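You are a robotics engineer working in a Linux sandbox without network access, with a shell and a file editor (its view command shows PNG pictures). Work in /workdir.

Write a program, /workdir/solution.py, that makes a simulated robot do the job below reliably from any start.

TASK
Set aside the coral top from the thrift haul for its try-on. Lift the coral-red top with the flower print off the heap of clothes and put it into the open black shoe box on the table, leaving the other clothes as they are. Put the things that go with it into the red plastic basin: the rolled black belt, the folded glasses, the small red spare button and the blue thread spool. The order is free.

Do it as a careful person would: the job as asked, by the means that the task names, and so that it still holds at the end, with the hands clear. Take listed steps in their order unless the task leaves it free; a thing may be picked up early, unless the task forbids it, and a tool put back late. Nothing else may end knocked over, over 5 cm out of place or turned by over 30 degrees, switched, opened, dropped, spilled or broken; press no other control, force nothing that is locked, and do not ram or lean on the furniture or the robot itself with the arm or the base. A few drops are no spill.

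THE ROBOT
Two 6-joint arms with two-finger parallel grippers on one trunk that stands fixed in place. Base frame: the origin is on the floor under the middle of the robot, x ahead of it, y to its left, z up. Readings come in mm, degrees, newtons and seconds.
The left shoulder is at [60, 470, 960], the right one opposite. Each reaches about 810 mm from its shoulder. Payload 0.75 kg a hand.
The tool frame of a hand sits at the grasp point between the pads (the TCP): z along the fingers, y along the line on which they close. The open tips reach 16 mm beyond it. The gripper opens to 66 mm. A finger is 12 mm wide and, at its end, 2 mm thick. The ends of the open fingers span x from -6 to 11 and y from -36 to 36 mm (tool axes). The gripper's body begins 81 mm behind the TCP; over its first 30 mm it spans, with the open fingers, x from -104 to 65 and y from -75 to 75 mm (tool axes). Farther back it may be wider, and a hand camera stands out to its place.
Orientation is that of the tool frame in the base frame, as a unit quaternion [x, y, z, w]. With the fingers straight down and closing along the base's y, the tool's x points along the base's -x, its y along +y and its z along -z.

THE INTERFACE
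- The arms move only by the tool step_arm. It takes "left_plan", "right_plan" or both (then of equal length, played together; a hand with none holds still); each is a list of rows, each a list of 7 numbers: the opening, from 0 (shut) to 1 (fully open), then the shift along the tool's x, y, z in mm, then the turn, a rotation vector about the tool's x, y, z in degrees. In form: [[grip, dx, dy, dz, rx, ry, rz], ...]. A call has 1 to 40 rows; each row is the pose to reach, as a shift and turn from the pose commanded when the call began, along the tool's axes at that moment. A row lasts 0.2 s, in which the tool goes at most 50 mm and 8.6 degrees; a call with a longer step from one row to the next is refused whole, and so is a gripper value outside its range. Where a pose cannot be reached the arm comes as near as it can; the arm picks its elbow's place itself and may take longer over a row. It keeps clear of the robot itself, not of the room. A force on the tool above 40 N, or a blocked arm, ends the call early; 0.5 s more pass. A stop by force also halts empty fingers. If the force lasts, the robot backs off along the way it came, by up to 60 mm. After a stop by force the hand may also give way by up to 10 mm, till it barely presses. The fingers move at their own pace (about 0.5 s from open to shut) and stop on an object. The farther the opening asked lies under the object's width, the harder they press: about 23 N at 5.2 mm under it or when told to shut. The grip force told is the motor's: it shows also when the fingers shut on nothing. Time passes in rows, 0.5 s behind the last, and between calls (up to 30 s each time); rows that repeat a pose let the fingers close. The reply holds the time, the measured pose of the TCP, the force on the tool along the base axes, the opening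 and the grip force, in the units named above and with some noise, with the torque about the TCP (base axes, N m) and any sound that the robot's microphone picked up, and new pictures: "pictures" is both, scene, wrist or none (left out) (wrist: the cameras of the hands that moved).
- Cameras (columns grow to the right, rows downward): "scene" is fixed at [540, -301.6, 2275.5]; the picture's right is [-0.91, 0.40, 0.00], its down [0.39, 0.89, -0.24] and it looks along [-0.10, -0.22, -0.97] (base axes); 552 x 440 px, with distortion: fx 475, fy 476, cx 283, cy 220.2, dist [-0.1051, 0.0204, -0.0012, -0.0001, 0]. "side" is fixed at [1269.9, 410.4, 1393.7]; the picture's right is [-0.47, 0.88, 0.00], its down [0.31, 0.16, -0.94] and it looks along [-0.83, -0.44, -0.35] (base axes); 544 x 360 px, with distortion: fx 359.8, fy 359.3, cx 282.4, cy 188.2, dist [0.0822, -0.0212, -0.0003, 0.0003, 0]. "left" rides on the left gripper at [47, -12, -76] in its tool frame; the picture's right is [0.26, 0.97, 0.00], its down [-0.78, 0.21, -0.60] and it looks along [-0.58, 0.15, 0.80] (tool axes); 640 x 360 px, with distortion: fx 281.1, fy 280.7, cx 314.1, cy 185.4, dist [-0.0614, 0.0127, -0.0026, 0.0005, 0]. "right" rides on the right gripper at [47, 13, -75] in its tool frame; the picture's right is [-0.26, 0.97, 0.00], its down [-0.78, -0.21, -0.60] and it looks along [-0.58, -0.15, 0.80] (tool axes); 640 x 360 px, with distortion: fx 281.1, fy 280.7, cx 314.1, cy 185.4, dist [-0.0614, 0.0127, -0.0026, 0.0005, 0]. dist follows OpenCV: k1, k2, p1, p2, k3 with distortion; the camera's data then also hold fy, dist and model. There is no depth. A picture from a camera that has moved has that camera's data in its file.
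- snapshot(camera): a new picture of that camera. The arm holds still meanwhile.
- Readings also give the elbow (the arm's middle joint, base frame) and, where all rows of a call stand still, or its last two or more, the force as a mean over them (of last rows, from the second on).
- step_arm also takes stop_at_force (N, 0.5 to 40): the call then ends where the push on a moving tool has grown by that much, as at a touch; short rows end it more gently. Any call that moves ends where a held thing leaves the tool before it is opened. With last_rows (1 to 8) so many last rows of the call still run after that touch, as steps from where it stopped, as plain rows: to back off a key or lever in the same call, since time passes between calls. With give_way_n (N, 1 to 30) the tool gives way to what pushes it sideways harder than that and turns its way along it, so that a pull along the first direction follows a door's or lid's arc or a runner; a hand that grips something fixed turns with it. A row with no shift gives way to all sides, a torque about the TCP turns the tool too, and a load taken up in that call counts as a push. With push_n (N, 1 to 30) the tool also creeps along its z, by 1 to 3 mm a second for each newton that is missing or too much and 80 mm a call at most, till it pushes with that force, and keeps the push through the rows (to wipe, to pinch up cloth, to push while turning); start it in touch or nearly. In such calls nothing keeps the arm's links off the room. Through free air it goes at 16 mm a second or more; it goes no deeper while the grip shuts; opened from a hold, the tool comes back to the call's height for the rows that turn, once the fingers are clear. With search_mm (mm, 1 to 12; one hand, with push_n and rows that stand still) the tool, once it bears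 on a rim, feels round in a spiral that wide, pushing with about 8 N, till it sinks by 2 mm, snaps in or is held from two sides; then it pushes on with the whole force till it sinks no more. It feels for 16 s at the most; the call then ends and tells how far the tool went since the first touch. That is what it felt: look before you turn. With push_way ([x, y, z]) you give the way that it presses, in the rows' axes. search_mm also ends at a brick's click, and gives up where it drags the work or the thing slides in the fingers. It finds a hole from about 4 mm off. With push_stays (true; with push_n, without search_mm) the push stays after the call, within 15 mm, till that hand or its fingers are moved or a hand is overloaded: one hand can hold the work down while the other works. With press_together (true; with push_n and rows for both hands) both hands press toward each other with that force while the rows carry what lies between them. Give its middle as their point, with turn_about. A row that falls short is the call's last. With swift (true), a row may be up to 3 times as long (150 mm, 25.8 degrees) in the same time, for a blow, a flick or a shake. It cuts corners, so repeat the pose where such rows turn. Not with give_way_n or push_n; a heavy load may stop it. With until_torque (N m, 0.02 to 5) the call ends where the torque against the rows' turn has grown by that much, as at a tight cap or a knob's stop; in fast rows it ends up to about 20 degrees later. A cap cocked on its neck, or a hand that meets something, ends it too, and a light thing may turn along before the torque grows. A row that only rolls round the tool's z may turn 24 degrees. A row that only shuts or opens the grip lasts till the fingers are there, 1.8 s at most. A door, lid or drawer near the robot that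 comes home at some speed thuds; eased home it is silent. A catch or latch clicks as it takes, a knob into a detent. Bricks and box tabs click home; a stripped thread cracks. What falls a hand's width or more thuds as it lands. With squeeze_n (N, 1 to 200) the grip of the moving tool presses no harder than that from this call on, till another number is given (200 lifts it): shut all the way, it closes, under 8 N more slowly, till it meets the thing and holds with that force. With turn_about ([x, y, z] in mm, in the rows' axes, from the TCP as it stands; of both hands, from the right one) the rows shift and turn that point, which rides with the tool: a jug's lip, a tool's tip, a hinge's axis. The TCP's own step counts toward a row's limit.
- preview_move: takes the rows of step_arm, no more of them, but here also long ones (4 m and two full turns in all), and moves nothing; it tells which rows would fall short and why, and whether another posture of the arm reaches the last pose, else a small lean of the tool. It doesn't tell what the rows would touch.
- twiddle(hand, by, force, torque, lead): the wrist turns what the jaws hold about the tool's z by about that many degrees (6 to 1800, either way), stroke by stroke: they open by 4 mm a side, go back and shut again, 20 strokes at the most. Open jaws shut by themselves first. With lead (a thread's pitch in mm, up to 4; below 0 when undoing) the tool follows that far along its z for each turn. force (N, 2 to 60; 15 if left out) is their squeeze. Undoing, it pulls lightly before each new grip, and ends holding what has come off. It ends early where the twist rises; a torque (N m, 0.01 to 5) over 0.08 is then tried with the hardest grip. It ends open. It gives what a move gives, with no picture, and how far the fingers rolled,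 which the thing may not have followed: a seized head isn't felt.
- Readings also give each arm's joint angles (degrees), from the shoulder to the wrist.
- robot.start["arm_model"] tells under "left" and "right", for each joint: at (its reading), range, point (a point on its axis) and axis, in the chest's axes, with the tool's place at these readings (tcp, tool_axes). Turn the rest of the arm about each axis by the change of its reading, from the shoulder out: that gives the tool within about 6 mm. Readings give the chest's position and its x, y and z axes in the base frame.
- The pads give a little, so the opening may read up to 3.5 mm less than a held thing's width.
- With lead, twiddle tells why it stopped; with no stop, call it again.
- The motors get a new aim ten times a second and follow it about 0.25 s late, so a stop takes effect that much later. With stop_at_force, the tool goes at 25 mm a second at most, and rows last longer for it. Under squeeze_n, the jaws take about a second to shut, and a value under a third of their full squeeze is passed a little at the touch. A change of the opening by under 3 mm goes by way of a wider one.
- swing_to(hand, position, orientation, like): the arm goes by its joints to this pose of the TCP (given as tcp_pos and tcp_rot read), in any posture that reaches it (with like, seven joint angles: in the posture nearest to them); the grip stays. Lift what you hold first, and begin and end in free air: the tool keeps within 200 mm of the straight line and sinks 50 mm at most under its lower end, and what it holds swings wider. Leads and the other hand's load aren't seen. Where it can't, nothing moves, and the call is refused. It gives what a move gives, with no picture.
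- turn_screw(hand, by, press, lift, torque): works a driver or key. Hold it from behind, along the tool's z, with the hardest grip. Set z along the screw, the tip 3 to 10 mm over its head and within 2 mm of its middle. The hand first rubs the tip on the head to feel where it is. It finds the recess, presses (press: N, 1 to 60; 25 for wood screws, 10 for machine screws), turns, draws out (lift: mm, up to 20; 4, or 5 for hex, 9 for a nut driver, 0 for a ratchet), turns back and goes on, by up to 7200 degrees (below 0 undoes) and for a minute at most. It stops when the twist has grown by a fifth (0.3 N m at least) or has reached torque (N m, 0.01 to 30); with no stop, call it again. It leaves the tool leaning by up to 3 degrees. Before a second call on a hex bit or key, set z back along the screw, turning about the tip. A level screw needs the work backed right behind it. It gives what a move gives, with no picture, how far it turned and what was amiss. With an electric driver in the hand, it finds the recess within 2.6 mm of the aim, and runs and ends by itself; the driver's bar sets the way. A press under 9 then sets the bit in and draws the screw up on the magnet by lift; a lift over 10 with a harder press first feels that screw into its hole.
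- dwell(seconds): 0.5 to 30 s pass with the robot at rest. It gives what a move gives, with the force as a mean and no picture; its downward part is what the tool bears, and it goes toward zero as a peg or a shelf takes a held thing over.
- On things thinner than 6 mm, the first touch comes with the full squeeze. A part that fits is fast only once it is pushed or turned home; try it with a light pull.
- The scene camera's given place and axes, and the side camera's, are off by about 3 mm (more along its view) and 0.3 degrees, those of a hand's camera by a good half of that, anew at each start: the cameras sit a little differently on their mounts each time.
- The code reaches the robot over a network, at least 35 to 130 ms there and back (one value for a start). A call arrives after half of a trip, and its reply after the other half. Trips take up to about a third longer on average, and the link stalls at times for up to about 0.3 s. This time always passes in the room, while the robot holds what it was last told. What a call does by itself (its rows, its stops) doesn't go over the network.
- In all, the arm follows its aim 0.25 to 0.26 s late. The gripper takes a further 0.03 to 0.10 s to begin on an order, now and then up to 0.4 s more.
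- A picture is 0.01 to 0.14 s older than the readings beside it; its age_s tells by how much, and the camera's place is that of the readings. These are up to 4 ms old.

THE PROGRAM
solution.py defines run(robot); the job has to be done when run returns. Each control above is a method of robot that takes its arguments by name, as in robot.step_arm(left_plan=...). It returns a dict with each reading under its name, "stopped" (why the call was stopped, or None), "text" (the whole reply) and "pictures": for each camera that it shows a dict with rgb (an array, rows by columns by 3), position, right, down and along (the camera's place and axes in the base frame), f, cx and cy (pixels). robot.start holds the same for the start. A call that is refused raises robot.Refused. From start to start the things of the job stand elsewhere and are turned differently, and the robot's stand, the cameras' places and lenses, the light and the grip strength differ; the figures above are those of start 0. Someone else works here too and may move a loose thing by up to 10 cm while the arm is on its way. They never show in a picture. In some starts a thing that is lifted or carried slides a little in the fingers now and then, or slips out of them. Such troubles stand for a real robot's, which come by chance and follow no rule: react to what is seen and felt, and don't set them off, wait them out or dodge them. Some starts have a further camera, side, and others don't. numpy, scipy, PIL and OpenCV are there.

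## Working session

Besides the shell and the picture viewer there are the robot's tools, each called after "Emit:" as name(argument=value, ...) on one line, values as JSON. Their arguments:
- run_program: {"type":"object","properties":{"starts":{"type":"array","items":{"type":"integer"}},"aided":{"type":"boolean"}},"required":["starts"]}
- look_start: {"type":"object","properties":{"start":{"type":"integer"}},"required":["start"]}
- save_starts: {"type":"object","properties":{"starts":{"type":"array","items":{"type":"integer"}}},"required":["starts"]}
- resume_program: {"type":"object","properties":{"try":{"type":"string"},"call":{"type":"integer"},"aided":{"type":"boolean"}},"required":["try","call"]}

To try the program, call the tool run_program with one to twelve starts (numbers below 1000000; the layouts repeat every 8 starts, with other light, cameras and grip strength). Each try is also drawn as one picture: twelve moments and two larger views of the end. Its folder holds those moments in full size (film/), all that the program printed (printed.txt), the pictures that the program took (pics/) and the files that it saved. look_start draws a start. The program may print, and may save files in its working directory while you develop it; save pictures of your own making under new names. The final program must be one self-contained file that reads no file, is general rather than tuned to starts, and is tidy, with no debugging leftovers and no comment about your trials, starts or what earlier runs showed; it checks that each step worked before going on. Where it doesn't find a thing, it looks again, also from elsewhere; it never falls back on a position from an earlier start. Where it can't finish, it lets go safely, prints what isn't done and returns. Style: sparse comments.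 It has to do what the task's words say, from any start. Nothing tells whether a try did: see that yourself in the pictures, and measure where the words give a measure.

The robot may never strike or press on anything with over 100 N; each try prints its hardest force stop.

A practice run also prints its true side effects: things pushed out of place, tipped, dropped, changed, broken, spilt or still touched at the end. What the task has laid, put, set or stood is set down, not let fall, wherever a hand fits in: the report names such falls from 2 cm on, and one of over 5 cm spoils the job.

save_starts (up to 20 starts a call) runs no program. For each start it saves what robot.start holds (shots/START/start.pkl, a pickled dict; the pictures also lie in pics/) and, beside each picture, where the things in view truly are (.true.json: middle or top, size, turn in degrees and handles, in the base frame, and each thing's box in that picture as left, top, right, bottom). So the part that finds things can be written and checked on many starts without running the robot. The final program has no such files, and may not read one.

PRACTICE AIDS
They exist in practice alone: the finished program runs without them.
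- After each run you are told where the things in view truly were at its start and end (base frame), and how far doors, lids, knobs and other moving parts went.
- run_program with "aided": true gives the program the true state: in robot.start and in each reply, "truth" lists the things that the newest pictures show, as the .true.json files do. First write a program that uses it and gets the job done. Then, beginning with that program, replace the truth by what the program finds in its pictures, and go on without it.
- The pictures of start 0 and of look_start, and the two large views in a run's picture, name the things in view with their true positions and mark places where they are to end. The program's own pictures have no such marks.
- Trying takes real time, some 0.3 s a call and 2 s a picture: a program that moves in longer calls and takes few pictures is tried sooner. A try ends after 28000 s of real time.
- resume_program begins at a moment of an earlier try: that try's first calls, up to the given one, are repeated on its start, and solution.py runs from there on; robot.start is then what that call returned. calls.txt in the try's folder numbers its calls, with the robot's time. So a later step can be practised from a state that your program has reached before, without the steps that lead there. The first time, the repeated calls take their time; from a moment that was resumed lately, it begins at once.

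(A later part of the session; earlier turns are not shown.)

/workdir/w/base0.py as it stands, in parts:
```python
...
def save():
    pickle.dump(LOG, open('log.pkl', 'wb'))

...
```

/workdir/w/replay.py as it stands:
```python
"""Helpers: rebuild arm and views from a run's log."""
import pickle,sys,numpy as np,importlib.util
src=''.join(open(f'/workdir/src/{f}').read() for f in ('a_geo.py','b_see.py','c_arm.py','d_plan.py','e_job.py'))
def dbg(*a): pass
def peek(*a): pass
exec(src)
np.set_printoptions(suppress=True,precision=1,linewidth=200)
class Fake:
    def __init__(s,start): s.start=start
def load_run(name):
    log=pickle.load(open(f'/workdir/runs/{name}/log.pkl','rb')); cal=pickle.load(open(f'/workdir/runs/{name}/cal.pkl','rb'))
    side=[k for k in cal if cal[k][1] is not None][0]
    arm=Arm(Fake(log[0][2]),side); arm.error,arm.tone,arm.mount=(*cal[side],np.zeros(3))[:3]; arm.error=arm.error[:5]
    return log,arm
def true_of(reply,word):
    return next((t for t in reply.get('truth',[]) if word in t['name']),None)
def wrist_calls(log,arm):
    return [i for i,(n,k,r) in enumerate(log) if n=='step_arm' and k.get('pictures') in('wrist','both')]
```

Emit:
run_program(starts=[76,77,78,79,80,81,82,83,84,85])

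```text
start 76: the program ran to its end; ended at 265 s after 135 calls; force stops 0; side effects: none; picture: runs/032_start76/film.png
truly, at the start (base frame, mm): rolled belt middle [443.0, 727.0, 779.0], turned 94.0 degrees; red plastic basin middle [630.0, 480.0, 798.0], turned -90.0 degrees; folded glasses middle [400.0, 560.0, 781.0], turned 0.0 degrees; button middle [535.0, 629.0, 762.0], turned 142.0 degrees; thread spool middle [641.0, 704.0, 781.0], turned 20.0 degrees; coral print fleece top middle [494.0, -132.0, 850.0], its own corners (two of the hem, then the upper outer ends) [[592.0, 3.0, 842.0], [608.0, -8.0, 830.0], [591.0, -66.0, 851.0], [577.0, -58.0, 853.0]], the middle of its top edge [580.0, -212.0, 816.0], 33% lying open; shoe box middle [441.0, 332.0, 820.0], turned -91.0 degrees; white sleeveless blouse middle [466.0, -179.0, 778.0], its own corners (two of the hem, then the upper outer ends) [[645.0, 10.0, 761.0], [286.0, -31.0, 719.0], [313.0, -44.0, 784.0], [596.0, -19.0, 771.0]], the middle of its top edge [453.0, -56.0, 789.0], 56% lying open; navy vest top middle [456.0, -160.0, 772.0], its own corners (two of the hem, then the upper outer ends) [[274.0, -237.0, 684.0], [593.0, -330.0, 709.0], [557.0, -329.0, 762.0], [283.0, -231.0, 746.0]], the middle of its top edge [422.0, -262.0, 770.0], 58% lying open; taupe knitted tank middle [514.0, -127.0, 804.0], its own corners (two of the hem, then the upper outer ends) [[403.0, -258.0, 780.0], [411.0, -269.0, 794.0], [460.0, -238.0, 804.0], [448.0, -227.0, 807.0]], the middle of its top edge [590.0, -209.0, 823.0], 34% lying open; denim shorts middle [484.0, -105.0, 822.0], its own corners (two of the hem, then the upper outer ends) [[339.0, -230.0, 790.0], [334.0, -226.0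, 791.0], [432.0, 26.0, 805.0], [434.0, 26.0, 799.0]], the middle of its top edge [596.0, 20.0, 801.0], 51% lying open; yellow halter top middle [386.0, -74.0, 792.0], its own corners [[279.0, -43.0, 631.0], [275.0, -84.0, 631.0], [537.0, -214.0, 821.0], [557.0, 29.0, 844.0]], 99% lying open
truly, at the end (base frame, mm): rolled belt middle [644.0, 462.0, 785.0], turned 28.0 degrees; red plastic basin middle [630.0, 480.0, 798.0], turned -90.0 degrees; folded glasses middle [632.0, 471.0, 823.0], turned 30.0 degrees; button middle [653.0, 445.0, 766.0], turned 83.0 degrees; thread spool middle [636.0, 521.0, 785.0], turned 70.0 degrees; coral print fleece top middle [436.0, 369.0, 807.0], its own corners (two of the hem, then the upper outer ends) [[445.0, 483.0, 774.0], [490.0, 452.0, 767.0], [436.0, 474.0, 775.0], [388.0, 404.0, 791.0]], the middle of its top edge [446.0, 358.0, 768.0], 21% lying open; shoe box middle [442.0, 334.0, 821.0], turned -91.0 degrees; white sleeveless blouse middle [466.0, -180.0, 778.0], its own corners (two of the hem, then the upper outer ends) [[645.0, 10.0, 761.0], [286.0, -32.0, 719.0], [312.0, -45.0, 784.0], [596.0, -20.0, 771.0]], the middle of its top edge [453.0, -57.0, 789.0], 56% lying open; navy vest top middle [456.0, -160.0, 772.0], its own corners (two of the hem, then the upper outer ends) [[274.0, -236.0, 684.0], [593.0, -329.0, 708.0], [557.0, -330.0, 762.0], [283.0, -231.0, 746.0]], the middle of its top edge [422.0, -262.0, 770.0], 58% lying open; taupe knitted tank middle [515.0, -129.0, 806.0], its own corners (two of the hem, then the upper outer ends) [[403.0, -260.0, 780.0], [412.0, -271.0, 794.0], [461.0, -240.0, 805.0], [449.0, -230.0, 808.0]], the middle of its top edge [587.0, -212.0, 827.0], 33% lying open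; denim shorts middle [484.0, -107.0, 824.0], its own corners (two of the hem, then the upper outer ends) [[339.0, -231.0, 789.0], [334.0, -227.0, 791.0], [432.0, 24.0, 807.0], [433.0, 24.0, 802.0]], the middle of its top edge [595.0, 18.0, 803.0], 51% lying open; yellow halter top middle [384.0, -75.0, 793.0], its own corners [[279.0, -42.0, 631.0], [275.0, -84.0, 631.0], [537.0, -208.0, 824.0], [552.0, 27.0, 848.0]], 97% lying open
Done.

start 77: the program ran to its end; ended at 295 s after 147 calls; force stops 0; side effects: none; picture: runs/032_start77/film.png
truly, at the start (base frame, mm): rolled belt middle [670.0, -415.0, 779.0], turned -133.0 degrees; red plastic basin middle [573.0, -743.0, 798.0], turned -135.0 degrees; folded glasses middle [463.0, -460.0, 781.0], turned -148.0 degrees; button middle [523.0, -615.0, 762.0], turned -93.0 degrees; thread spool middle [640.0, -568.0, 781.0], turned 60.0 degrees; coral print fleece top middle [44.0, -1079.0, 850.0], its own corners (two of the hem, then the upper outer ends) [[209.0, -1053.0, 842.0], [213.0, -1072.0, 830.0], [159.0, -1101.0, 851.0], [155.0, -1085.0, 853.0]], the middle of its top edge [48.0, -1196.0, 816.0], 33% lying open; shoe box middle [335.0, -714.0, 820.0], turned -136.0 degrees
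truly, at the end (base frame, mm): rolled belt middle [554.0, -752.0, 784.0], turned 131.0 degrees; red plastic basin middle [573.0, -743.0, 798.0], turned -135.0 degrees; folded glasses middle [572.0, -742.0, 822.0], turned 162.0 degrees; button middle [569.0, -782.0, 766.0], turned 155.0 degrees; thread spool middle [581.0, -699.0, 785.0], turned 131.0 degrees; coral print fleece top middle [339.0, -738.0, 800.0], its own corners (two of the hem, then the upper outer ends) [[469.0, -678.0, 767.0], [409.0, -689.0, 768.0], [378.0, -706.0, 769.0], [374.0, -687.0, 771.0]], the middle of its top edge [273.0, -795.0, 771.0], 23% lying open; shoe box middle [338.0, -712.0, 821.0], turned -136.0 degrees
Done.

start 78: the program ran to its end; ended at 286 s after 143 calls; force stops 0; side effects: none; picture: runs/032_start78/film.png
truly, at the start (base frame, mm): rolled belt middle [498.0, 774.0, 779.0], turned -178.0 degrees; red plastic basin middle [630.0, 480.0, 798.0], turned -90.0 degrees; folded glasses middle [392.0, 561.0, 781.0], turned -2.0 degrees; button middle [584.0, 600.0, 762.0], turned 169.0 degrees; thread spool middle [594.0, 744.0, 781.0], turned 68.0 degrees; coral print fleece top middle [494.0, -132.0, 850.0], its own corners (two of the hem, then the upper outer ends) [[592.0, 3.0, 842.0], [608.0, -8.0, 830.0], [591.0, -66.0, 851.0], [577.0, -58.0, 853.0]], the middle of its top edge [580.0, -212.0, 816.0], 33% lying open; shoe box middle [441.0, 332.0, 820.0], turned -91.0 degrees; white sleeveless blouse middle [466.0, -179.0, 778.0], its own corners (two of the hem, then the upper outer ends) [[645.0, 10.0, 761.0], [286.0, -31.0, 719.0], [313.0, -44.0, 784.0], [596.0, -19.0, 771.0]], the middle of its top edge [453.0, -56.0, 789.0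], 56% lying open; navy vest top middle [456.0, -160.0, 772.0], its own corners (two of the hem, then the upper outer ends) [[274.0, -237.0, 684.0], [593.0, -330.0, 709.0], [557.0, -329.0, 762.0], [283.0, -231.0, 746.0]], the middle of its top edge [422.0, -262.0, 770.0], 58% lying open; taupe knitted tank middle [514.0, -127.0, 804.0], its own corners (two of the hem, then the upper outer ends) [[403.0, -258.0, 780.0], [411.0, -269.0, 794.0], [460.0, -238.0, 804.0], [448.0, -227.0, 807.0]], the middle of its top edge [590.0, -209.0, 823.0], 34% lying open; denim shorts middle [484.0, -105.0, 822.0], its own corners (two of the hem, then the upper outer ends) [[339.0, -230.0, 790.0], [334.0, -226.0, 791.0], [432.0, 26.0, 805.0], [434.0, 26.0, 799.0]], the middle of its top edge [596.0, 20.0, 801.0], 51% lying open; yellow halter top middle [386.0, -74.0, 792.0], its own corners [[279.0, -43.0, 631.0], [275.0, -84.0, 631.0], [537.0, -214.0, 821.0], [557.0, 29.0, 844.0]], 99% lying open
truly, at the end (base frame, mm): rolled belt middle [616.0, 463.0, 784.0], turned 143.0 degrees; red plastic basin middle [628.0, 478.0, 798.0], turned -88.0 degrees; folded glasses middle [630.0, 462.0, 824.0], turned 9.0 degrees; button middle [651.0, 446.0, 766.0], turned -169.0 degrees; thread spool middle [637.0, 520.0, 785.0], turned 130.0 degrees; coral print fleece top middle [430.0, 373.0, 806.0], its own corners (two of the hem, then the upper outer ends) [[425.0, 485.0, 823.0], [464.0, 481.0, 766.0], [415.0, 476.0, 788.0], [353.0, 425.0, 795.0]], the middle of its top edge [455.0, 375.0, 768.0], 21% lying open; shoe box middle [440.0, 334.0, 821.0], turned -91.0 degrees; white sleeveless blouse middle [466.0, -180.0, 778.0], its own corners (two of the hem, then the upper outer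 ends) [[645.0, 10.0, 761.0], [286.0, -32.0, 719.0], [313.0, -45.0, 784.0], [596.0, -20.0, 771.0]], the middle of its top edge [453.0, -57.0, 789.0], 56% lying open; navy vest top middle [456.0, -160.0, 772.0], its own corners (two of the hem, then the upper outer ends) [[274.0, -236.0, 684.0], [593.0, -329.0, 708.0], [557.0, -330.0, 762.0], [283.0, -231.0, 746.0]], the middle of its top edge [422.0, -262.0, 770.0], 58% lying open; taupe knitted tank middle [515.0, -129.0, 805.0], its own corners (two of the hem, then the upper outer ends) [[404.0, -260.0, 780.0], [412.0, -272.0, 793.0], [461.0, -240.0, 805.0], [449.0, -230.0, 808.0]], the middle of its top edge [587.0, -212.0, 827.0], 33% lying open; denim shorts middle [484.0, -107.0, 824.0], its own corners (two of the hem, then the upper outer ends) [[339.0, -231.0, 789.0], [334.0, -228.0, 791.0], [432.0, 24.0, 807.0], [433.0, 24.0, 802.0]], the middle of its top edge [595.0, 19.0, 802.0], 50% lying open; yellow halter top middle [385.0, -76.0, 793.0], its own corners [[279.0, -42.0, 631.0], [275.0, -85.0, 632.0], [537.0, -215.0, 824.0], [554.0, 27.0, 846.0]], 97% lying open
glasses: it has moved
Done.

start 79: the program ran to its end; ended at 339 s after 178 calls; force stops 0; side effects: none; picture: runs/032_start79/film.png
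truly, at the start (base frame, mm): rolled belt middle [582.0, -432.0, 779.0], turned -24.0 degrees; red plastic basin middle [573.0, -743.0, 798.0], turned -135.0 degrees; folded glasses middle [460.0, -530.0, 781.0], turned 136.0 degrees; button middle [655.0, -637.0, 762.0], turned 33.0 degrees; thread spool middle [664.0, -520.0, 781.0], turned 166.0 degrees; coral print fleece top middle [44.0, -1079.0, 850.0], its own corners (two of the hem, then the upper outer ends) [[209.0, -1053.0, 842.0], [213.0, -1072.0, 830.0], [159.0, -1101.0, 851.0], [155.0, -1085.0, 853.0]], the middle of its top edge [48.0, -1196.0, 816.0], 33% lying open; shoe box middle [334.0, -714.0, 820.0], turned -136.0 degrees
truly, at the end (base frame, mm): rolled belt middle [577.0, -764.0, 783.0], turned 2.0 degrees; red plastic basin middle [573.0, -743.0, 798.0], turned -135.0 degrees; folded glasses middle [569.0, -744.0, 821.0], turned 138.0 degrees; button middle [611.0, -745.0, 766.0], turned -29.0 degrees; thread spool middle [580.0, -699.0, 785.0], turned -104.0 degrees; coral print fleece top middle [325.0, -728.0, 796.0], its own corners (two of the hem, then the upper outer ends) [[456.0, -682.0, 767.0], [433.0, -693.0, 767.0], [400.0, -712.0, 775.0], [393.0, -699.0, 773.0]], the middle of its top edge [282.0, -763.0, 770.0], 26% lying open; shoe box middle [338.0, -712.0, 821.0], turned -136.0 degrees
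belt: it is not in the fingers
Done.

start 80: the program ran to its end; ended at 290 s after 148 calls; force stops 0; side effects: none; picture: runs/032_start80/film.png
truly, at the start (base frame, mm): rolled belt middle [618.0, -369.0, 779.0], turned -38.0 degrees; red plastic basin middle [573.0, -743.0, 798.0], turned -135.0 degrees; folded glasses middle [542.0, -523.0, 781.0], turned -128.0 degrees; button middle [659.0, -653.0, 762.0], turned 99.0 degrees; thread spool middle [674.0, -583.0, 781.0], turned -72.0 degrees; coral print fleece top middle [44.0, -1079.0, 850.0], its own corners (two of the hem, then the upper outer ends) [[209.0, -1053.0, 842.0], [213.0, -1072.0, 830.0], [159.0, -1101.0, 851.0], [155.0, -1085.0, 853.0]], the middle of its top edge [48.0, -1196.0, 816.0], 33% lying open; shoe box middle [334.0, -714.0, 820.0], turned -136.0 degrees
truly, at the end (base frame, mm): rolled belt middle [561.0, -756.0, 784.0], turned 142.0 degrees; red plastic basin middle [573.0, -743.0, 798.0], turned -135.0 degrees; folded glasses middle [575.0, -743.0, 823.0], turned 152.0 degrees; button middle [594.0, -773.0, 766.0], turned 65.0 degrees; thread spool middle [587.0, -694.0, 785.0], turned -1.0 degrees; coral print fleece top middle [326.0, -734.0, 800.0], its own corners (two of the hem, then the upper outer ends) [[448.0, -656.0, 767.0], [426.0, -710.0, 768.0], [376.0, -709.0, 768.0], [366.0, -692.0, 768.0]], the middle of its top edge [273.0, -784.0, 773.0], 24% lying open; shoe box middle [336.0, -713.0, 820.0], turned -136.0 degrees
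Done.

start 81: the program ran to its end; ended at 281 s after 132 calls; force stops 0; side effects: none; picture: runs/032_start81/film.png
truly, at the start (base frame, mm): rolled belt middle [451.0, 739.0, 779.0], turned 119.0 degrees; red plastic basin middle [630.0, 480.0, 798.0], turned -90.0 degrees; folded glasses middle [400.0, 560.0, 781.0], turned 0.0 degrees; button middle [433.0, 640.0, 762.0], turned 0.0 degrees; thread spool middle [685.0, 719.0, 781.0], turned -166.0 degrees; coral print fleece top middle [494.0, -132.0, 850.0], its own corners (two of the hem, then the upper outer ends) [[592.0, 3.0, 842.0], [608.0, -8.0, 830.0], [591.0, -66.0, 851.0], [577.0, -58.0, 853.0]], the middle of its top edge [580.0, -212.0, 816.0], 33% lying open; shoe box middle [441.0, 332.0, 820.0], turned -91.0 degrees; white sleeveless blouse middle [466.0, -179.0, 778.0], its own corners (two of the hem, then the upper outer ends) [[645.0, 10.0, 761.0], [286.0, -31.0, 719.0], [313.0, -44.0, 784.0], [596.0, -19.0, 771.0]], the middle of its top edge [453.0, -56.0, 789.0], 56% lying open; navy vest top middle [456.0, -160.0, 772.0], its own corners (two of the hem, then the upper outer ends) [[274.0, -237.0, 684.0], [593.0, -330.0, 709.0], [557.0, -329.0, 762.0], [283.0, -231.0, 746.0]], the middle of its top edge [422.0, -262.0, 770.0], 58% lying open; taupe knitted tank middle [514.0, -127.0, 804.0], its own corners (two of the hem, then the upper outer ends) [[403.0, -258.0, 780.0], [411.0, -269.0, 794.0], [460.0, -238.0, 804.0], [448.0, -227.0, 807.0]], the middle of its top edge [590.0, -209.0, 823.0], 34% lying open; denim shorts middle [484.0, -105.0, 822.0], its own corners (two of the hem, then the upper outer ends) [[339.0, -230.0, 790.0], [334.0, -226.0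, 791.0], [432.0, 26.0, 805.0], [434.0, 26.0, 799.0]], the middle of its top edge [596.0, 20.0, 801.0], 51% lying open; yellow halter top middle [386.0, -74.0, 792.0], its own corners [[279.0, -43.0, 631.0], [275.0, -84.0, 631.0], [537.0, -214.0, 821.0], [557.0, 29.0, 844.0]], 99% lying open
truly, at the end (base frame, mm): rolled belt middle [642.0, 462.0, 785.0], turned 34.0 degrees; red plastic basin middle [631.0, 478.0, 798.0], turned -89.0 degrees; folded glasses middle [629.0, 470.0, 823.0], turned 19.0 degrees; button middle [650.0, 443.0, 766.0], turned 89.0 degrees; thread spool middle [652.0, 516.0, 785.0], turned -104.0 degrees; coral print fleece top middle [439.0, 371.0, 806.0], its own corners (two of the hem, then the upper outer ends) [[487.0, 482.0, 779.0], [416.0, 461.0, 767.0], [408.0, 457.0, 784.0], [378.0, 436.0, 807.0]], the middle of its top edge [452.0, 353.0, 768.0], 21% lying open; shoe box middle [441.0, 334.0, 821.0], turned -91.0 degrees; white sleeveless blouse middle [467.0, -181.0, 778.0], its own corners (two of the hem, then the upper outer ends) [[645.0, 10.0, 761.0], [286.0, -32.0, 719.0], [313.0, -47.0, 785.0], [596.0, -20.0, 771.0]], the middle of its top edge [454.0, -57.0, 789.0], 56% lying open; navy vest top middle [456.0, -160.0, 772.0], its own corners (two of the hem, then the upper outer ends) [[274.0, -236.0, 683.0], [593.0, -330.0, 708.0], [557.0, -330.0, 762.0], [283.0, -231.0, 746.0]], the middle of its top edge [422.0, -262.0, 770.0], 58% lying open; taupe knitted tank middle [516.0, -130.0, 805.0], its own corners (two of the hem, then the upper outer ends) [[405.0, -261.0, 780.0], [413.0, -273.0, 793.0], [462.0, -241.0, 804.0], [451.0, -231.0, 808.0]], the middle of its top edge [590.0, -212.0, 826.0], 35% lying open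; denim shorts middle [485.0, -108.0, 824.0], its own corners (two of the hem, then the upper outer ends) [[341.0, -233.0, 789.0], [336.0, -229.0, 791.0], [432.0, 23.0, 807.0], [433.0, 23.0, 802.0]], the middle of its top edge [595.0, 18.0, 802.0], 50% lying open; yellow halter top middle [384.0, -76.0, 793.0], its own corners [[280.0, -40.0, 632.0], [275.0, -85.0, 632.0], [538.0, -209.0, 824.0], [551.0, 28.0, 848.0]], 97% lying open
Done.

start 82: the program ran to its end; ended at 253 s after 132 calls; force stops 0; side effects: none; picture: runs/032_start82/film.png
truly, at the start (base frame, mm): rolled belt middle [403.0, 705.0, 779.0], turned -155.0 degrees; red plastic basin middle [580.0, 430.0, 798.0], turned -90.0 degrees; folded glasses middle [350.0, 510.0, 781.0], turned 0.0 degrees; button middle [543.0, 608.0, 762.0], turned -79.0 degrees; thread spool middle [592.0, 606.0, 781.0], turned -99.0 degrees; coral print fleece top middle [444.0, -182.0, 850.0], its own corners (two of the hem, then the upper outer ends) [[542.0, -47.0, 842.0], [558.0, -58.0, 830.0], [541.0, -116.0, 851.0], [527.0, -108.0, 853.0]], the middle of its top edge [530.0, -262.0, 816.0], 33% lying open; shoe box middle [391.0, 282.0, 820.0], turned -91.0 degrees; white sleeveless blouse middle [416.0, -229.0, 778.0], its own corners (two of the hem, then the upper outer ends) [[595.0, -40.0, 761.0], [236.0, -81.0, 719.0], [263.0, -94.0, 784.0], [546.0, -69.0, 771.0]], the middle of its top edge [403.0, -106.0, 789.0], 56% lying open; navy vest top middle [406.0, -210.0, 772.0], its own corners (two of the hem, then the upper outer ends) [[224.0, -287.0, 684.0], [543.0, -380.0, 709.0], [507.0, -379.0, 762.0], [233.0, -281.0, 746.0]], the middle of its top edge [372.0, -312.0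, 770.0], 58% lying open; taupe knitted tank middle [464.0, -177.0, 804.0], its own corners (two of the hem, then the upper outer ends) [[353.0, -308.0, 780.0], [361.0, -319.0, 794.0], [410.0, -288.0, 804.0], [398.0, -277.0, 807.0]], the middle of its top edge [540.0, -259.0, 823.0], 34% lying open; denim shorts middle [434.0, -155.0, 822.0], its own corners (two of the hem, then the upper outer ends) [[289.0, -280.0, 790.0], [284.0, -276.0, 791.0], [382.0, -24.0, 805.0], [384.0, -24.0, 799.0]], the middle of its top edge [546.0, -30.0, 801.0], 51% lying open; yellow halter top middle [336.0, -124.0, 792.0], its own corners [[229.0, -93.0, 631.0], [225.0, -134.0, 631.0], [487.0, -264.0, 821.0], [507.0, -21.0, 844.0]], 99% lying open
truly, at the end (base frame, mm): rolled belt middle [561.0, 417.0, 783.0], turned 137.0 degrees; red plastic basin middle [579.0, 431.0, 798.0], turned -89.0 degrees; folded glasses middle [575.0, 422.0, 821.0], turned -31.0 degrees; button middle [599.0, 461.0, 766.0], turned 156.0 degrees; thread spool middle [574.0, 472.0, 785.0], turned -9.0 degrees; coral print fleece top middle [409.0, 297.0, 802.0], its own corners (two of the hem, then the upper outer ends) [[483.0, 401.0, 798.0], [431.0, 408.0, 767.0], [398.0, 385.0, 774.0], [382.0, 392.0, 780.0]], the middle of its top edge [383.0, 261.0, 769.0], 22% lying open; shoe box middle [391.0, 283.0, 820.0], turned -91.0 degrees; white sleeveless blouse middle [416.0, -230.0, 778.0], its own corners (two of the hem, then the upper outer ends) [[595.0, -40.0, 761.0], [236.0, -82.0, 719.0], [261.0, -95.0, 784.0], [546.0, -69.0, 771.0]], the middle of its top edge [403.0, -106.0, 789.0], 56% lying open; navy vest top middle [406.0, -210.0, 772.0], its own corners (two of the hem, then the upper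 outer ends) [[224.0, -286.0, 683.0], [543.0, -379.0, 708.0], [507.0, -379.0, 762.0], [233.0, -280.0, 746.0]], the middle of its top edge [372.0, -312.0, 770.0], 58% lying open; taupe knitted tank middle [465.0, -178.0, 806.0], its own corners (two of the hem, then the upper outer ends) [[353.0, -309.0, 780.0], [361.0, -320.0, 794.0], [410.0, -289.0, 805.0], [399.0, -279.0, 808.0]], the middle of its top edge [538.0, -261.0, 826.0], 33% lying open; denim shorts middle [433.0, -157.0, 824.0], its own corners (two of the hem, then the upper outer ends) [[288.0, -280.0, 790.0], [283.0, -277.0, 791.0], [382.0, -25.0, 807.0], [383.0, -26.0, 801.0]], the middle of its top edge [545.0, -32.0, 802.0], 51% lying open; yellow halter top middle [332.0, -124.0, 793.0], its own corners [[230.0, -92.0, 630.0], [225.0, -134.0, 631.0], [487.0, -251.0, 825.0], [497.0, -20.0, 850.0]], 94% lying open
Done.

start 83: the program ran to its end; ended at 266 s after 142 calls; force stops 0; side effects: none; picture: runs/032_start83/film.png
truly, at the start (base frame, mm): rolled belt middle [418.0, 770.0, 779.0], turned 33.0 degrees; red plastic basin middle [672.0, 644.0, 798.0], turned -45.0 degrees; folded glasses middle [378.0, 612.0, 781.0], turned -66.0 degrees; button middle [540.0, 591.0, 762.0], turned 20.0 degrees; thread spool middle [610.0, 820.0, 781.0], turned 63.0 degrees; coral print fleece top middle [1008.0, 114.0, 850.0], its own corners (two of the hem, then the upper outer ends) [[982.0, 280.0, 842.0], [1001.0, 283.0, 830.0], [1030.0, 230.0, 851.0], [1015.0, 226.0, 853.0]], the middle of its top edge [1125.0, 119.0, 816.0], 33% lying open; shoe box middle [643.0, 405.0, 820.0], turned -46.0 degrees
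truly, at the end (base frame, mm): rolled belt middle [683.0, 656.0, 785.0], turned -32.0 degrees; red plastic basin middle [672.0, 644.0, 798.0], turned -45.0 degrees; folded glasses middle [665.0, 642.0, 823.0], turned 30.0 degrees; button middle [705.0, 641.0, 766.0], turned -73.0 degrees; thread spool middle [679.0, 597.0, 785.0], turned -18.0 degrees; coral print fleece top middle [1008.0, 114.0, 850.0], its own corners (two of the hem, then the upper outer ends) [[982.0, 280.0, 842.0], [1001.0, 283.0, 830.0], [1030.0, 230.0, 851.0], [1015.0, 226.0, 853.0]], the middle of its top edge [1125.0, 119.0, 816.0], 33% lying open; shoe box middle [643.0, 405.0, 820.0], turned -46.0 degrees
button: the fingers do not feel it
the top lies 57 mm beyond the reach of the arm
Not done: the top into the box.

start 84: the program ran to its end; ended at 263 s after 130 calls; force stops 0; side effects: none; picture: runs/032_start84/film.png
truly, at the start (base frame, mm): rolled belt middle [443.0, 727.0, 779.0], turned 94.0 degrees; red plastic basin middle [630.0, 480.0, 798.0], turned -90.0 degrees; folded glasses middle [400.0, 560.0, 781.0], turned 0.0 degrees; button middle [535.0, 629.0, 762.0], turned 142.0 degrees; thread spool middle [641.0, 704.0, 781.0], turned 20.0 degrees; coral print fleece top middle [494.0, -132.0, 850.0], its own corners (two of the hem, then the upper outer ends) [[592.0, 3.0, 842.0], [608.0, -8.0, 830.0], [591.0, -66.0, 851.0], [577.0, -58.0, 853.0]], the middle of its top edge [580.0, -212.0, 816.0], 33% lying open; shoe box middle [441.0, 332.0, 820.0], turned -91.0 degrees; white sleeveless blouse middle [466.0, -179.0, 778.0], its own corners (two of the hem, then the upper outer ends) [[645.0, 10.0, 761.0], [286.0, -31.0, 719.0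], [313.0, -44.0, 784.0], [596.0, -19.0, 771.0]], the middle of its top edge [453.0, -56.0, 789.0], 56% lying open; navy vest top middle [456.0, -160.0, 772.0], its own corners (two of the hem, then the upper outer ends) [[274.0, -237.0, 684.0], [593.0, -330.0, 709.0], [557.0, -329.0, 762.0], [283.0, -231.0, 746.0]], the middle of its top edge [422.0, -262.0, 770.0], 58% lying open; taupe knitted tank middle [514.0, -127.0, 804.0], its own corners (two of the hem, then the upper outer ends) [[403.0, -258.0, 780.0], [411.0, -269.0, 794.0], [460.0, -238.0, 804.0], [448.0, -227.0, 807.0]], the middle of its top edge [590.0, -209.0, 823.0], 34% lying open; denim shorts middle [484.0, -105.0, 822.0], its own corners (two of the hem, then the upper outer ends) [[339.0, -230.0, 790.0], [334.0, -226.0, 791.0], [432.0, 26.0, 805.0], [434.0, 26.0, 799.0]], the middle of its top edge [596.0, 20.0, 801.0], 51% lying open; yellow halter top middle [386.0, -74.0, 792.0], its own corners [[279.0, -43.0, 631.0], [275.0, -84.0, 631.0], [537.0, -214.0, 821.0], [557.0, 29.0, 844.0]], 99% lying open
truly, at the end (base frame, mm): rolled belt middle [643.0, 462.0, 785.0], turned 30.0 degrees; red plastic basin middle [630.0, 479.0, 798.0], turned -90.0 degrees; folded glasses middle [630.0, 472.0, 823.0], turned 30.0 degrees; button middle [651.0, 446.0, 766.0], turned 85.0 degrees; thread spool middle [641.0, 523.0, 785.0], turned 50.0 degrees; coral print fleece top middle [442.0, 364.0, 805.0], its own corners (two of the hem, then the upper outer ends) [[495.0, 482.0, 802.0], [428.0, 465.0, 766.0], [420.0, 453.0, 786.0], [392.0, 401.0, 800.0]], the middle of its top edge [448.0, 343.0, 768.0], 21% lying open; shoe box middle [441.0, 333.0, 820.0], turned -91.0 degrees; white sleeveless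 blouse middle [466.0, -180.0, 778.0], its own corners (two of the hem, then the upper outer ends) [[645.0, 10.0, 761.0], [286.0, -31.0, 719.0], [312.0, -44.0, 784.0], [596.0, -19.0, 771.0]], the middle of its top edge [453.0, -56.0, 790.0], 56% lying open; navy vest top middle [456.0, -160.0, 772.0], its own corners (two of the hem, then the upper outer ends) [[274.0, -236.0, 684.0], [593.0, -329.0, 708.0], [557.0, -329.0, 762.0], [283.0, -231.0, 746.0]], the middle of its top edge [422.0, -262.0, 770.0], 58% lying open; taupe knitted tank middle [515.0, -128.0, 806.0], its own corners (two of the hem, then the upper outer ends) [[403.0, -259.0, 780.0], [411.0, -270.0, 794.0], [460.0, -239.0, 805.0], [449.0, -229.0, 808.0]], the middle of its top edge [588.0, -211.0, 826.0], 33% lying open; denim shorts middle [484.0, -106.0, 824.0], its own corners (two of the hem, then the upper outer ends) [[338.0, -230.0, 790.0], [333.0, -226.0, 791.0], [432.0, 25.0, 807.0], [433.0, 24.0, 801.0]], the middle of its top edge [595.0, 19.0, 802.0], 51% lying open; yellow halter top middle [384.0, -75.0, 793.0], its own corners [[280.0, -42.0, 630.0], [275.0, -83.0, 631.0], [537.0, -209.0, 824.0], [551.0, 27.0, 849.0]], 97% lying open
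Done.

start 85: the program ran to its end; ended at 325 s after 164 calls; force stops 0; side effects: none; picture: runs/032_start85/film.png
truly, at the start (base frame, mm): rolled belt middle [670.0, -415.0, 779.0], turned -133.0 degrees; red plastic basin middle [573.0, -743.0, 798.0], turned -135.0 degrees; folded glasses middle [462.0, -460.0, 781.0], turned -148.0 degrees; button middle [523.0, -615.0, 762.0], turned -93.0 degrees; thread spool middle [640.0, -568.0, 781.0], turned 60.0 degrees; coral print fleece top middle [44.0, -1079.0, 850.0], its own corners (two of the hem, then the upper outer ends) [[209.0, -1053.0, 842.0], [213.0, -1072.0, 830.0], [159.0, -1101.0, 851.0], [155.0, -1085.0, 853.0]], the middle of its top edge [48.0, -1196.0, 816.0], 33% lying open; shoe box middle [334.0, -714.0, 820.0], turned -136.0 degrees
truly, at the end (base frame, mm): rolled belt middle [550.0, -744.0, 783.0], turned 102.0 degrees; red plastic basin middle [572.0, -744.0, 798.0], turned -135.0 degrees; folded glasses middle [570.0, -745.0, 821.0], turned 134.0 degrees; button middle [611.0, -743.0, 766.0], turned -143.0 degrees; thread spool middle [588.0, -704.0, 785.0], turned 130.0 degrees; coral print fleece top middle [333.0, -727.0, 797.0], its own corners (two of the hem, then the upper outer ends) [[486.0, -683.0, 767.0], [430.0, -678.0, 767.0], [393.0, -699.0, 770.0], [387.0, -689.0, 768.0]], the middle of its top edge [307.0, -764.0, 770.0], 25% lying open; shoe box middle [336.0, -713.0, 821.0], turned -136.0 degrees
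belt: stopped in row 22 (right hand): the held thing left the tool; the commanded pose is now the measured one
Done.
```

```bash
cd /workdir && ls runs/032_start76 runs/032_start76/film && python3 -c "
from PIL import Image
print(Image.open('runs/032_start76/film.png').size)"
```

```text
runs/032_start76:
calls.txt
film
film.png
pics
printed.txt
solution.py

runs/032_start76/film:
00_0s.png
01_8s.png
02_54s.png
03_73s.png
04_92s.png
05_106s.png
06_130s.png
07_152s.png
08_173s.png
09_195s.png
10_246s.png
11_265s.png
(1280, 1000)
```

View /workdir/runs/032_start85/film.png

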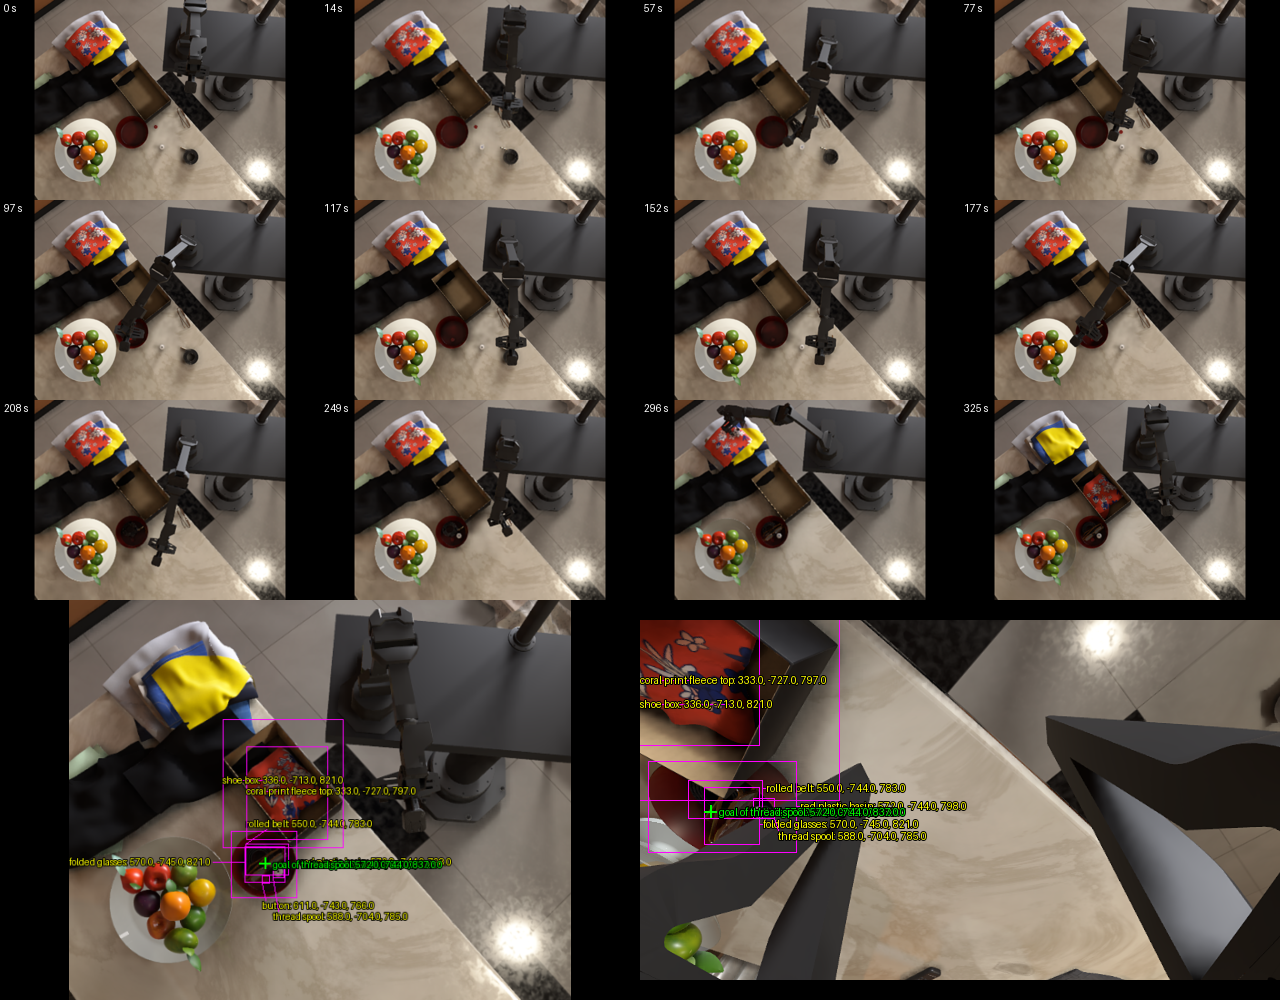

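```bash
cd /workdir && python3 - <<'E'
from PIL import Image, ImageDraw
import glob
ims=[]
for s in range(76,86):
    f=sorted(glob.glob(f'runs/032_start{s}/film/*.png'))[-1]
    im=Image.open(f).convert('RGB'); print(s,f,im.size)
    im=im.resize((500,400)); ImageDraw.Draw(im).text((5,5),str(s),fill='white'); ims.append(im)
M=Image.new('RGB',(2000,1200))
for i,im in enumerate(ims): M.paste(im,(500*(i%4),400*(i//4)))
M.save('w/ends032.png')
E
for s in 79 85; do echo == $s; sed -n 1,200p runs/032_start$s/calls.txt | cut -c1-170 | sed -n 38,85p; done
```

```text
76 runs/032_start76/film/11_265s.png (640, 400)
77 runs/032_start77/film/11_295s.png (640, 400)
78 runs/032_start78/film/11_286s.png (640, 400)
79 runs/032_start79/film/11_339s.png (640, 400)
80 runs/032_start80/film/11_290s.png (640, 400)
81 runs/032_start81/film/11_281s.png (640, 400)
82 runs/032_start82/film/11_253s.png (640, 400)
83 runs/032_start83/film/11_266s.png (640, 400)
84 runs/032_start84/film/11_263s.png (640, 400)
85 runs/032_start85/film/11_325s.png (640, 400)
== 79
38 94.2 s step_arm
39 95.9 s step_arm
40 100.3 s step_arm
41 100.4 s snapshot
42 100.4 s snapshot
43 102.1 s step_arm
44 103.2 s step_arm
45 104.4 s step_arm
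46 105.6 s step_arm
47 106.8 s step_arm
48 108.0 s step_arm
49 109.1 s step_arm
50 110.3 s step_arm
51 111.2 s step_arm
52 113.8 s step_arm
53 117.9 s step_arm
54 119.7 s step_arm
55 119.8 s snapshot
56 124.6 s step_arm
57 125.8 s step_arm
58 127.0 s step_arm
59 128.2 s step_arm
60 129.3 s step_arm
61 130.5 s step_arm
62 131.4 s step_arm
63 131.5 s snapshot
64 132.5 s step_arm
65 134.3 s step_arm
66 135.2 s step_arm
67 136.8 s step_arm
68 140.2 s step_arm
69 142.1 s step_arm
70 142.2 s snapshot
71 144.3 s step_arm
72 146.6 s step_arm
73 146.7 s snapshot
74 151.4 s step_arm
75 152.6 s step_arm
76 153.8 s step_arm
77 155.0 s step_arm
78 156.1 s step_arm
79 157.3 s step_arm
80 158.3 s step_arm
81 158.4 s snapshot
82 159.4 s step_arm
83 161.2 s step_arm
84 169.1 s step_arm
85 169.1 s snapshot
== 85
38 91.7 s step_arm
39 96.7 s step_arm
40 96.8 s snapshot
41 97.0 s snapshot
42 98.5 s step_arm
43 99.7 s step_arm
44 100.9 s step_arm
45 102.2 s step_arm
46 103.4 s step_arm
47 104.6 s step_arm
48 105.8 s step_arm
49 107.1 s step_arm
50 108.4 s step_arm
51 111.0 s step_arm
52 115.0 s step_arm
53 116.9 s step_arm
54 117.0 s snapshot
55 122.2 s step_arm
56 124.3 s step_arm
57 126.3 s step_arm
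58 127.7 s step_arm
59 129.0 s step_arm
60 130.1 s step_arm
61 131.1 s step_arm
62 132.3 s step_arm
63 132.5 s snapshot
64 133.5 s step_arm
65 135.4 s step_arm
66 140.5 s step_arm
67 142.0 s step_arm
68 144.8 s step_arm
69 145.7 s swing_to
70 146.9 s step_arm
71 149.7 s step_arm
72 152.0 s step_arm
73 152.1 s snapshot
74 154.8 s step_arm
75 157.1 s step_arm
76 157.3 s snapshot
77 161.2 s step_arm
78 162.6 s step_arm
79 163.8 s step_arm
80 165.0 s step_arm
81 166.2 s step_arm
82 166.3 s snapshot
83 167.4 s step_arm
84 169.3 s step_arm
85 176.4 s step_arm
```

View /workdir/w/ends032.png

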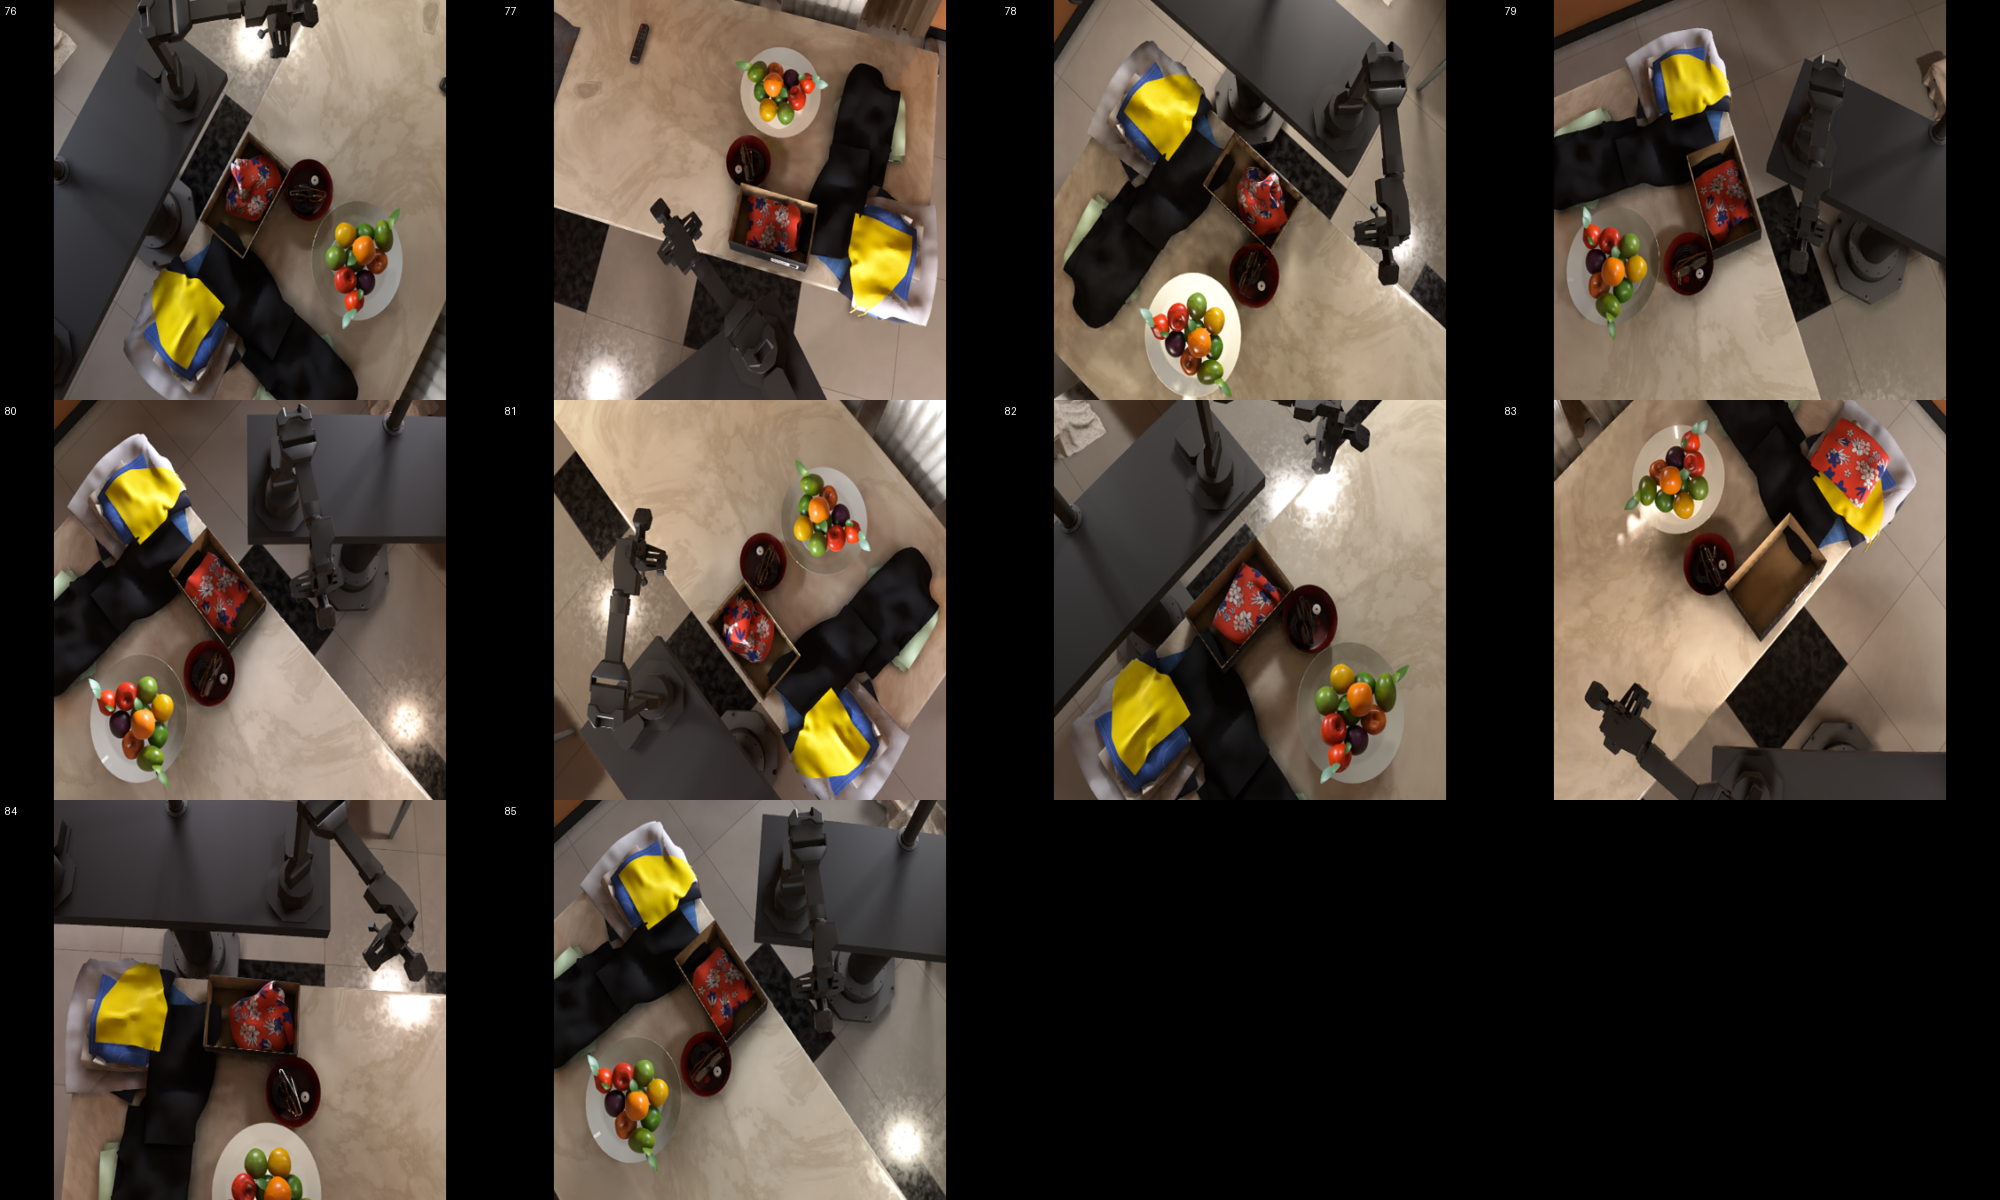

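```bash
cd /workdir && for s in 79 85; do ls runs/032_start$s/pics/*.png | xargs -n1 basename | tr '\n' ' '; echo; done; cat w/mont.py
```

```text
000_left.png 000_right.png 000_scene.png 000_side.png 001_scene.png 002_right.png 003_right.png 004_right.png 006_right.png 007_scene.png 008_right.png 009_right.png 011_right.png 012_right.png 013_right.png 015_right.png 017_right.png 018_scene.png 019_right.png 033_right.png 035_right.png 036_scene.png 037_right.png 052_right.png 053_scene.png 066_right.png 067_right.png 068_scene.png 069_right.png 077_right.png 083_right.png 084_right.png 086_scene.png 087_right.png 088_right.png 089_scene.png 090_right.png 098_right.png 103_right.png 104_scene.png 112_right.png 115_right.png 116_right.png 117_scene.png 118_right.png 124_right.png 129_right.png 130_scene.png 142_right.png 143_right.png 144_scene.png 145_right.png 151_right.png 157_right.png 158_right.png 159_scene.png 160_right.png 166_right.png 172_right.png 173_scene.png 181_right.png 182_right.png 184_right.png 185_right.png 186_scene.png 187_right.png 188_right.png 189_right.png 190_right.png 196_scene.png 201_right.png 204_scene.png 
000_left.png 000_right.png 000_scene.png 000_side.png 001_scene.png 002_right.png 003_right.png 004_right.png 006_right.png 007_scene.png 008_right.png 009_right.png 011_right.png 012_right.png 013_right.png 015_right.png 017_right.png 018_scene.png 019_right.png 033_right.png 034_right.png 036_scene.png 037_right.png 051_right.png 052_scene.png 065_right.png 067_right.png 068_scene.png 069_right.png 079_right.png 088_right.png 090_right.png 091_scene.png 092_right.png 093_right.png 094_scene.png 095_right.png 101_right.png 106_right.png 107_scene.png 117_right.png 119_right.png 120_right.png 122_scene.png 123_right.png 129_right.png 134_right.png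 135_scene.png 146_right.png 147_right.png 148_scene.png 149_right.png 154_right.png 160_right.png 161_scene.png 169_right.png 170_right.png 172_right.png 173_right.png 174_scene.png 175_right.png 176_right.png 177_right.png 178_right.png 184_scene.png 189_right.png 192_scene.png 
import sys; sys.path.insert(0,'/workdir/w')
from replay import *
def mont(run,idx,out,cols=3,scale=0.75):
    log,arm=load_run(run); ims=[]
    for i in idx:
        pics=log[i][2]['pictures']; k=arm.side if arm.side in pics else list(pics)[0]
        im=cv2.resize(np.ascontiguousarray(pics[k]['rgb'][...,::-1]),(int(640*scale),int(360*scale)),interpolation=cv2.INTER_AREA)
        cv2.putText(im,str(i),(5,20),0,0.6,(0,255,255),2); ims.append(im)
    while len(ims)%cols: ims.append(ims[0]*0)
    cv2.imwrite(out,np.vstack([np.hstack(ims[r:r+cols]) for r in range(0,len(ims),cols)]))
if __name__=='__main__':
    mont(sys.argv[1],[int(x) for x in sys.argv[3:]],sys.argv[2])
```

```bash
cd /workdir && python3 - <<'E'
from PIL import Image, ImageDraw
L=[(79,n) for n in ('066_right','069_right','077_right','083_right','084_right','087_right')]+[(85,n) for n in ('065_right','069_right','079_right','088_right','090_right','092_right')]
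M=Image.new('RGB',(1440,1080))
for i,(s,n) in enumerate(L):
    im=Image.open(f'runs/032_start{s}/pics/{n}.png').convert('RGB').resize((480,270)); ImageDraw.Draw(im).text((5,5),f'{s} {n}',fill='yellow')
    M.paste(im,(480*(i%3),270*(i//3)))
M.save('w/belt032.png')
E
```

```text
(no output)
```

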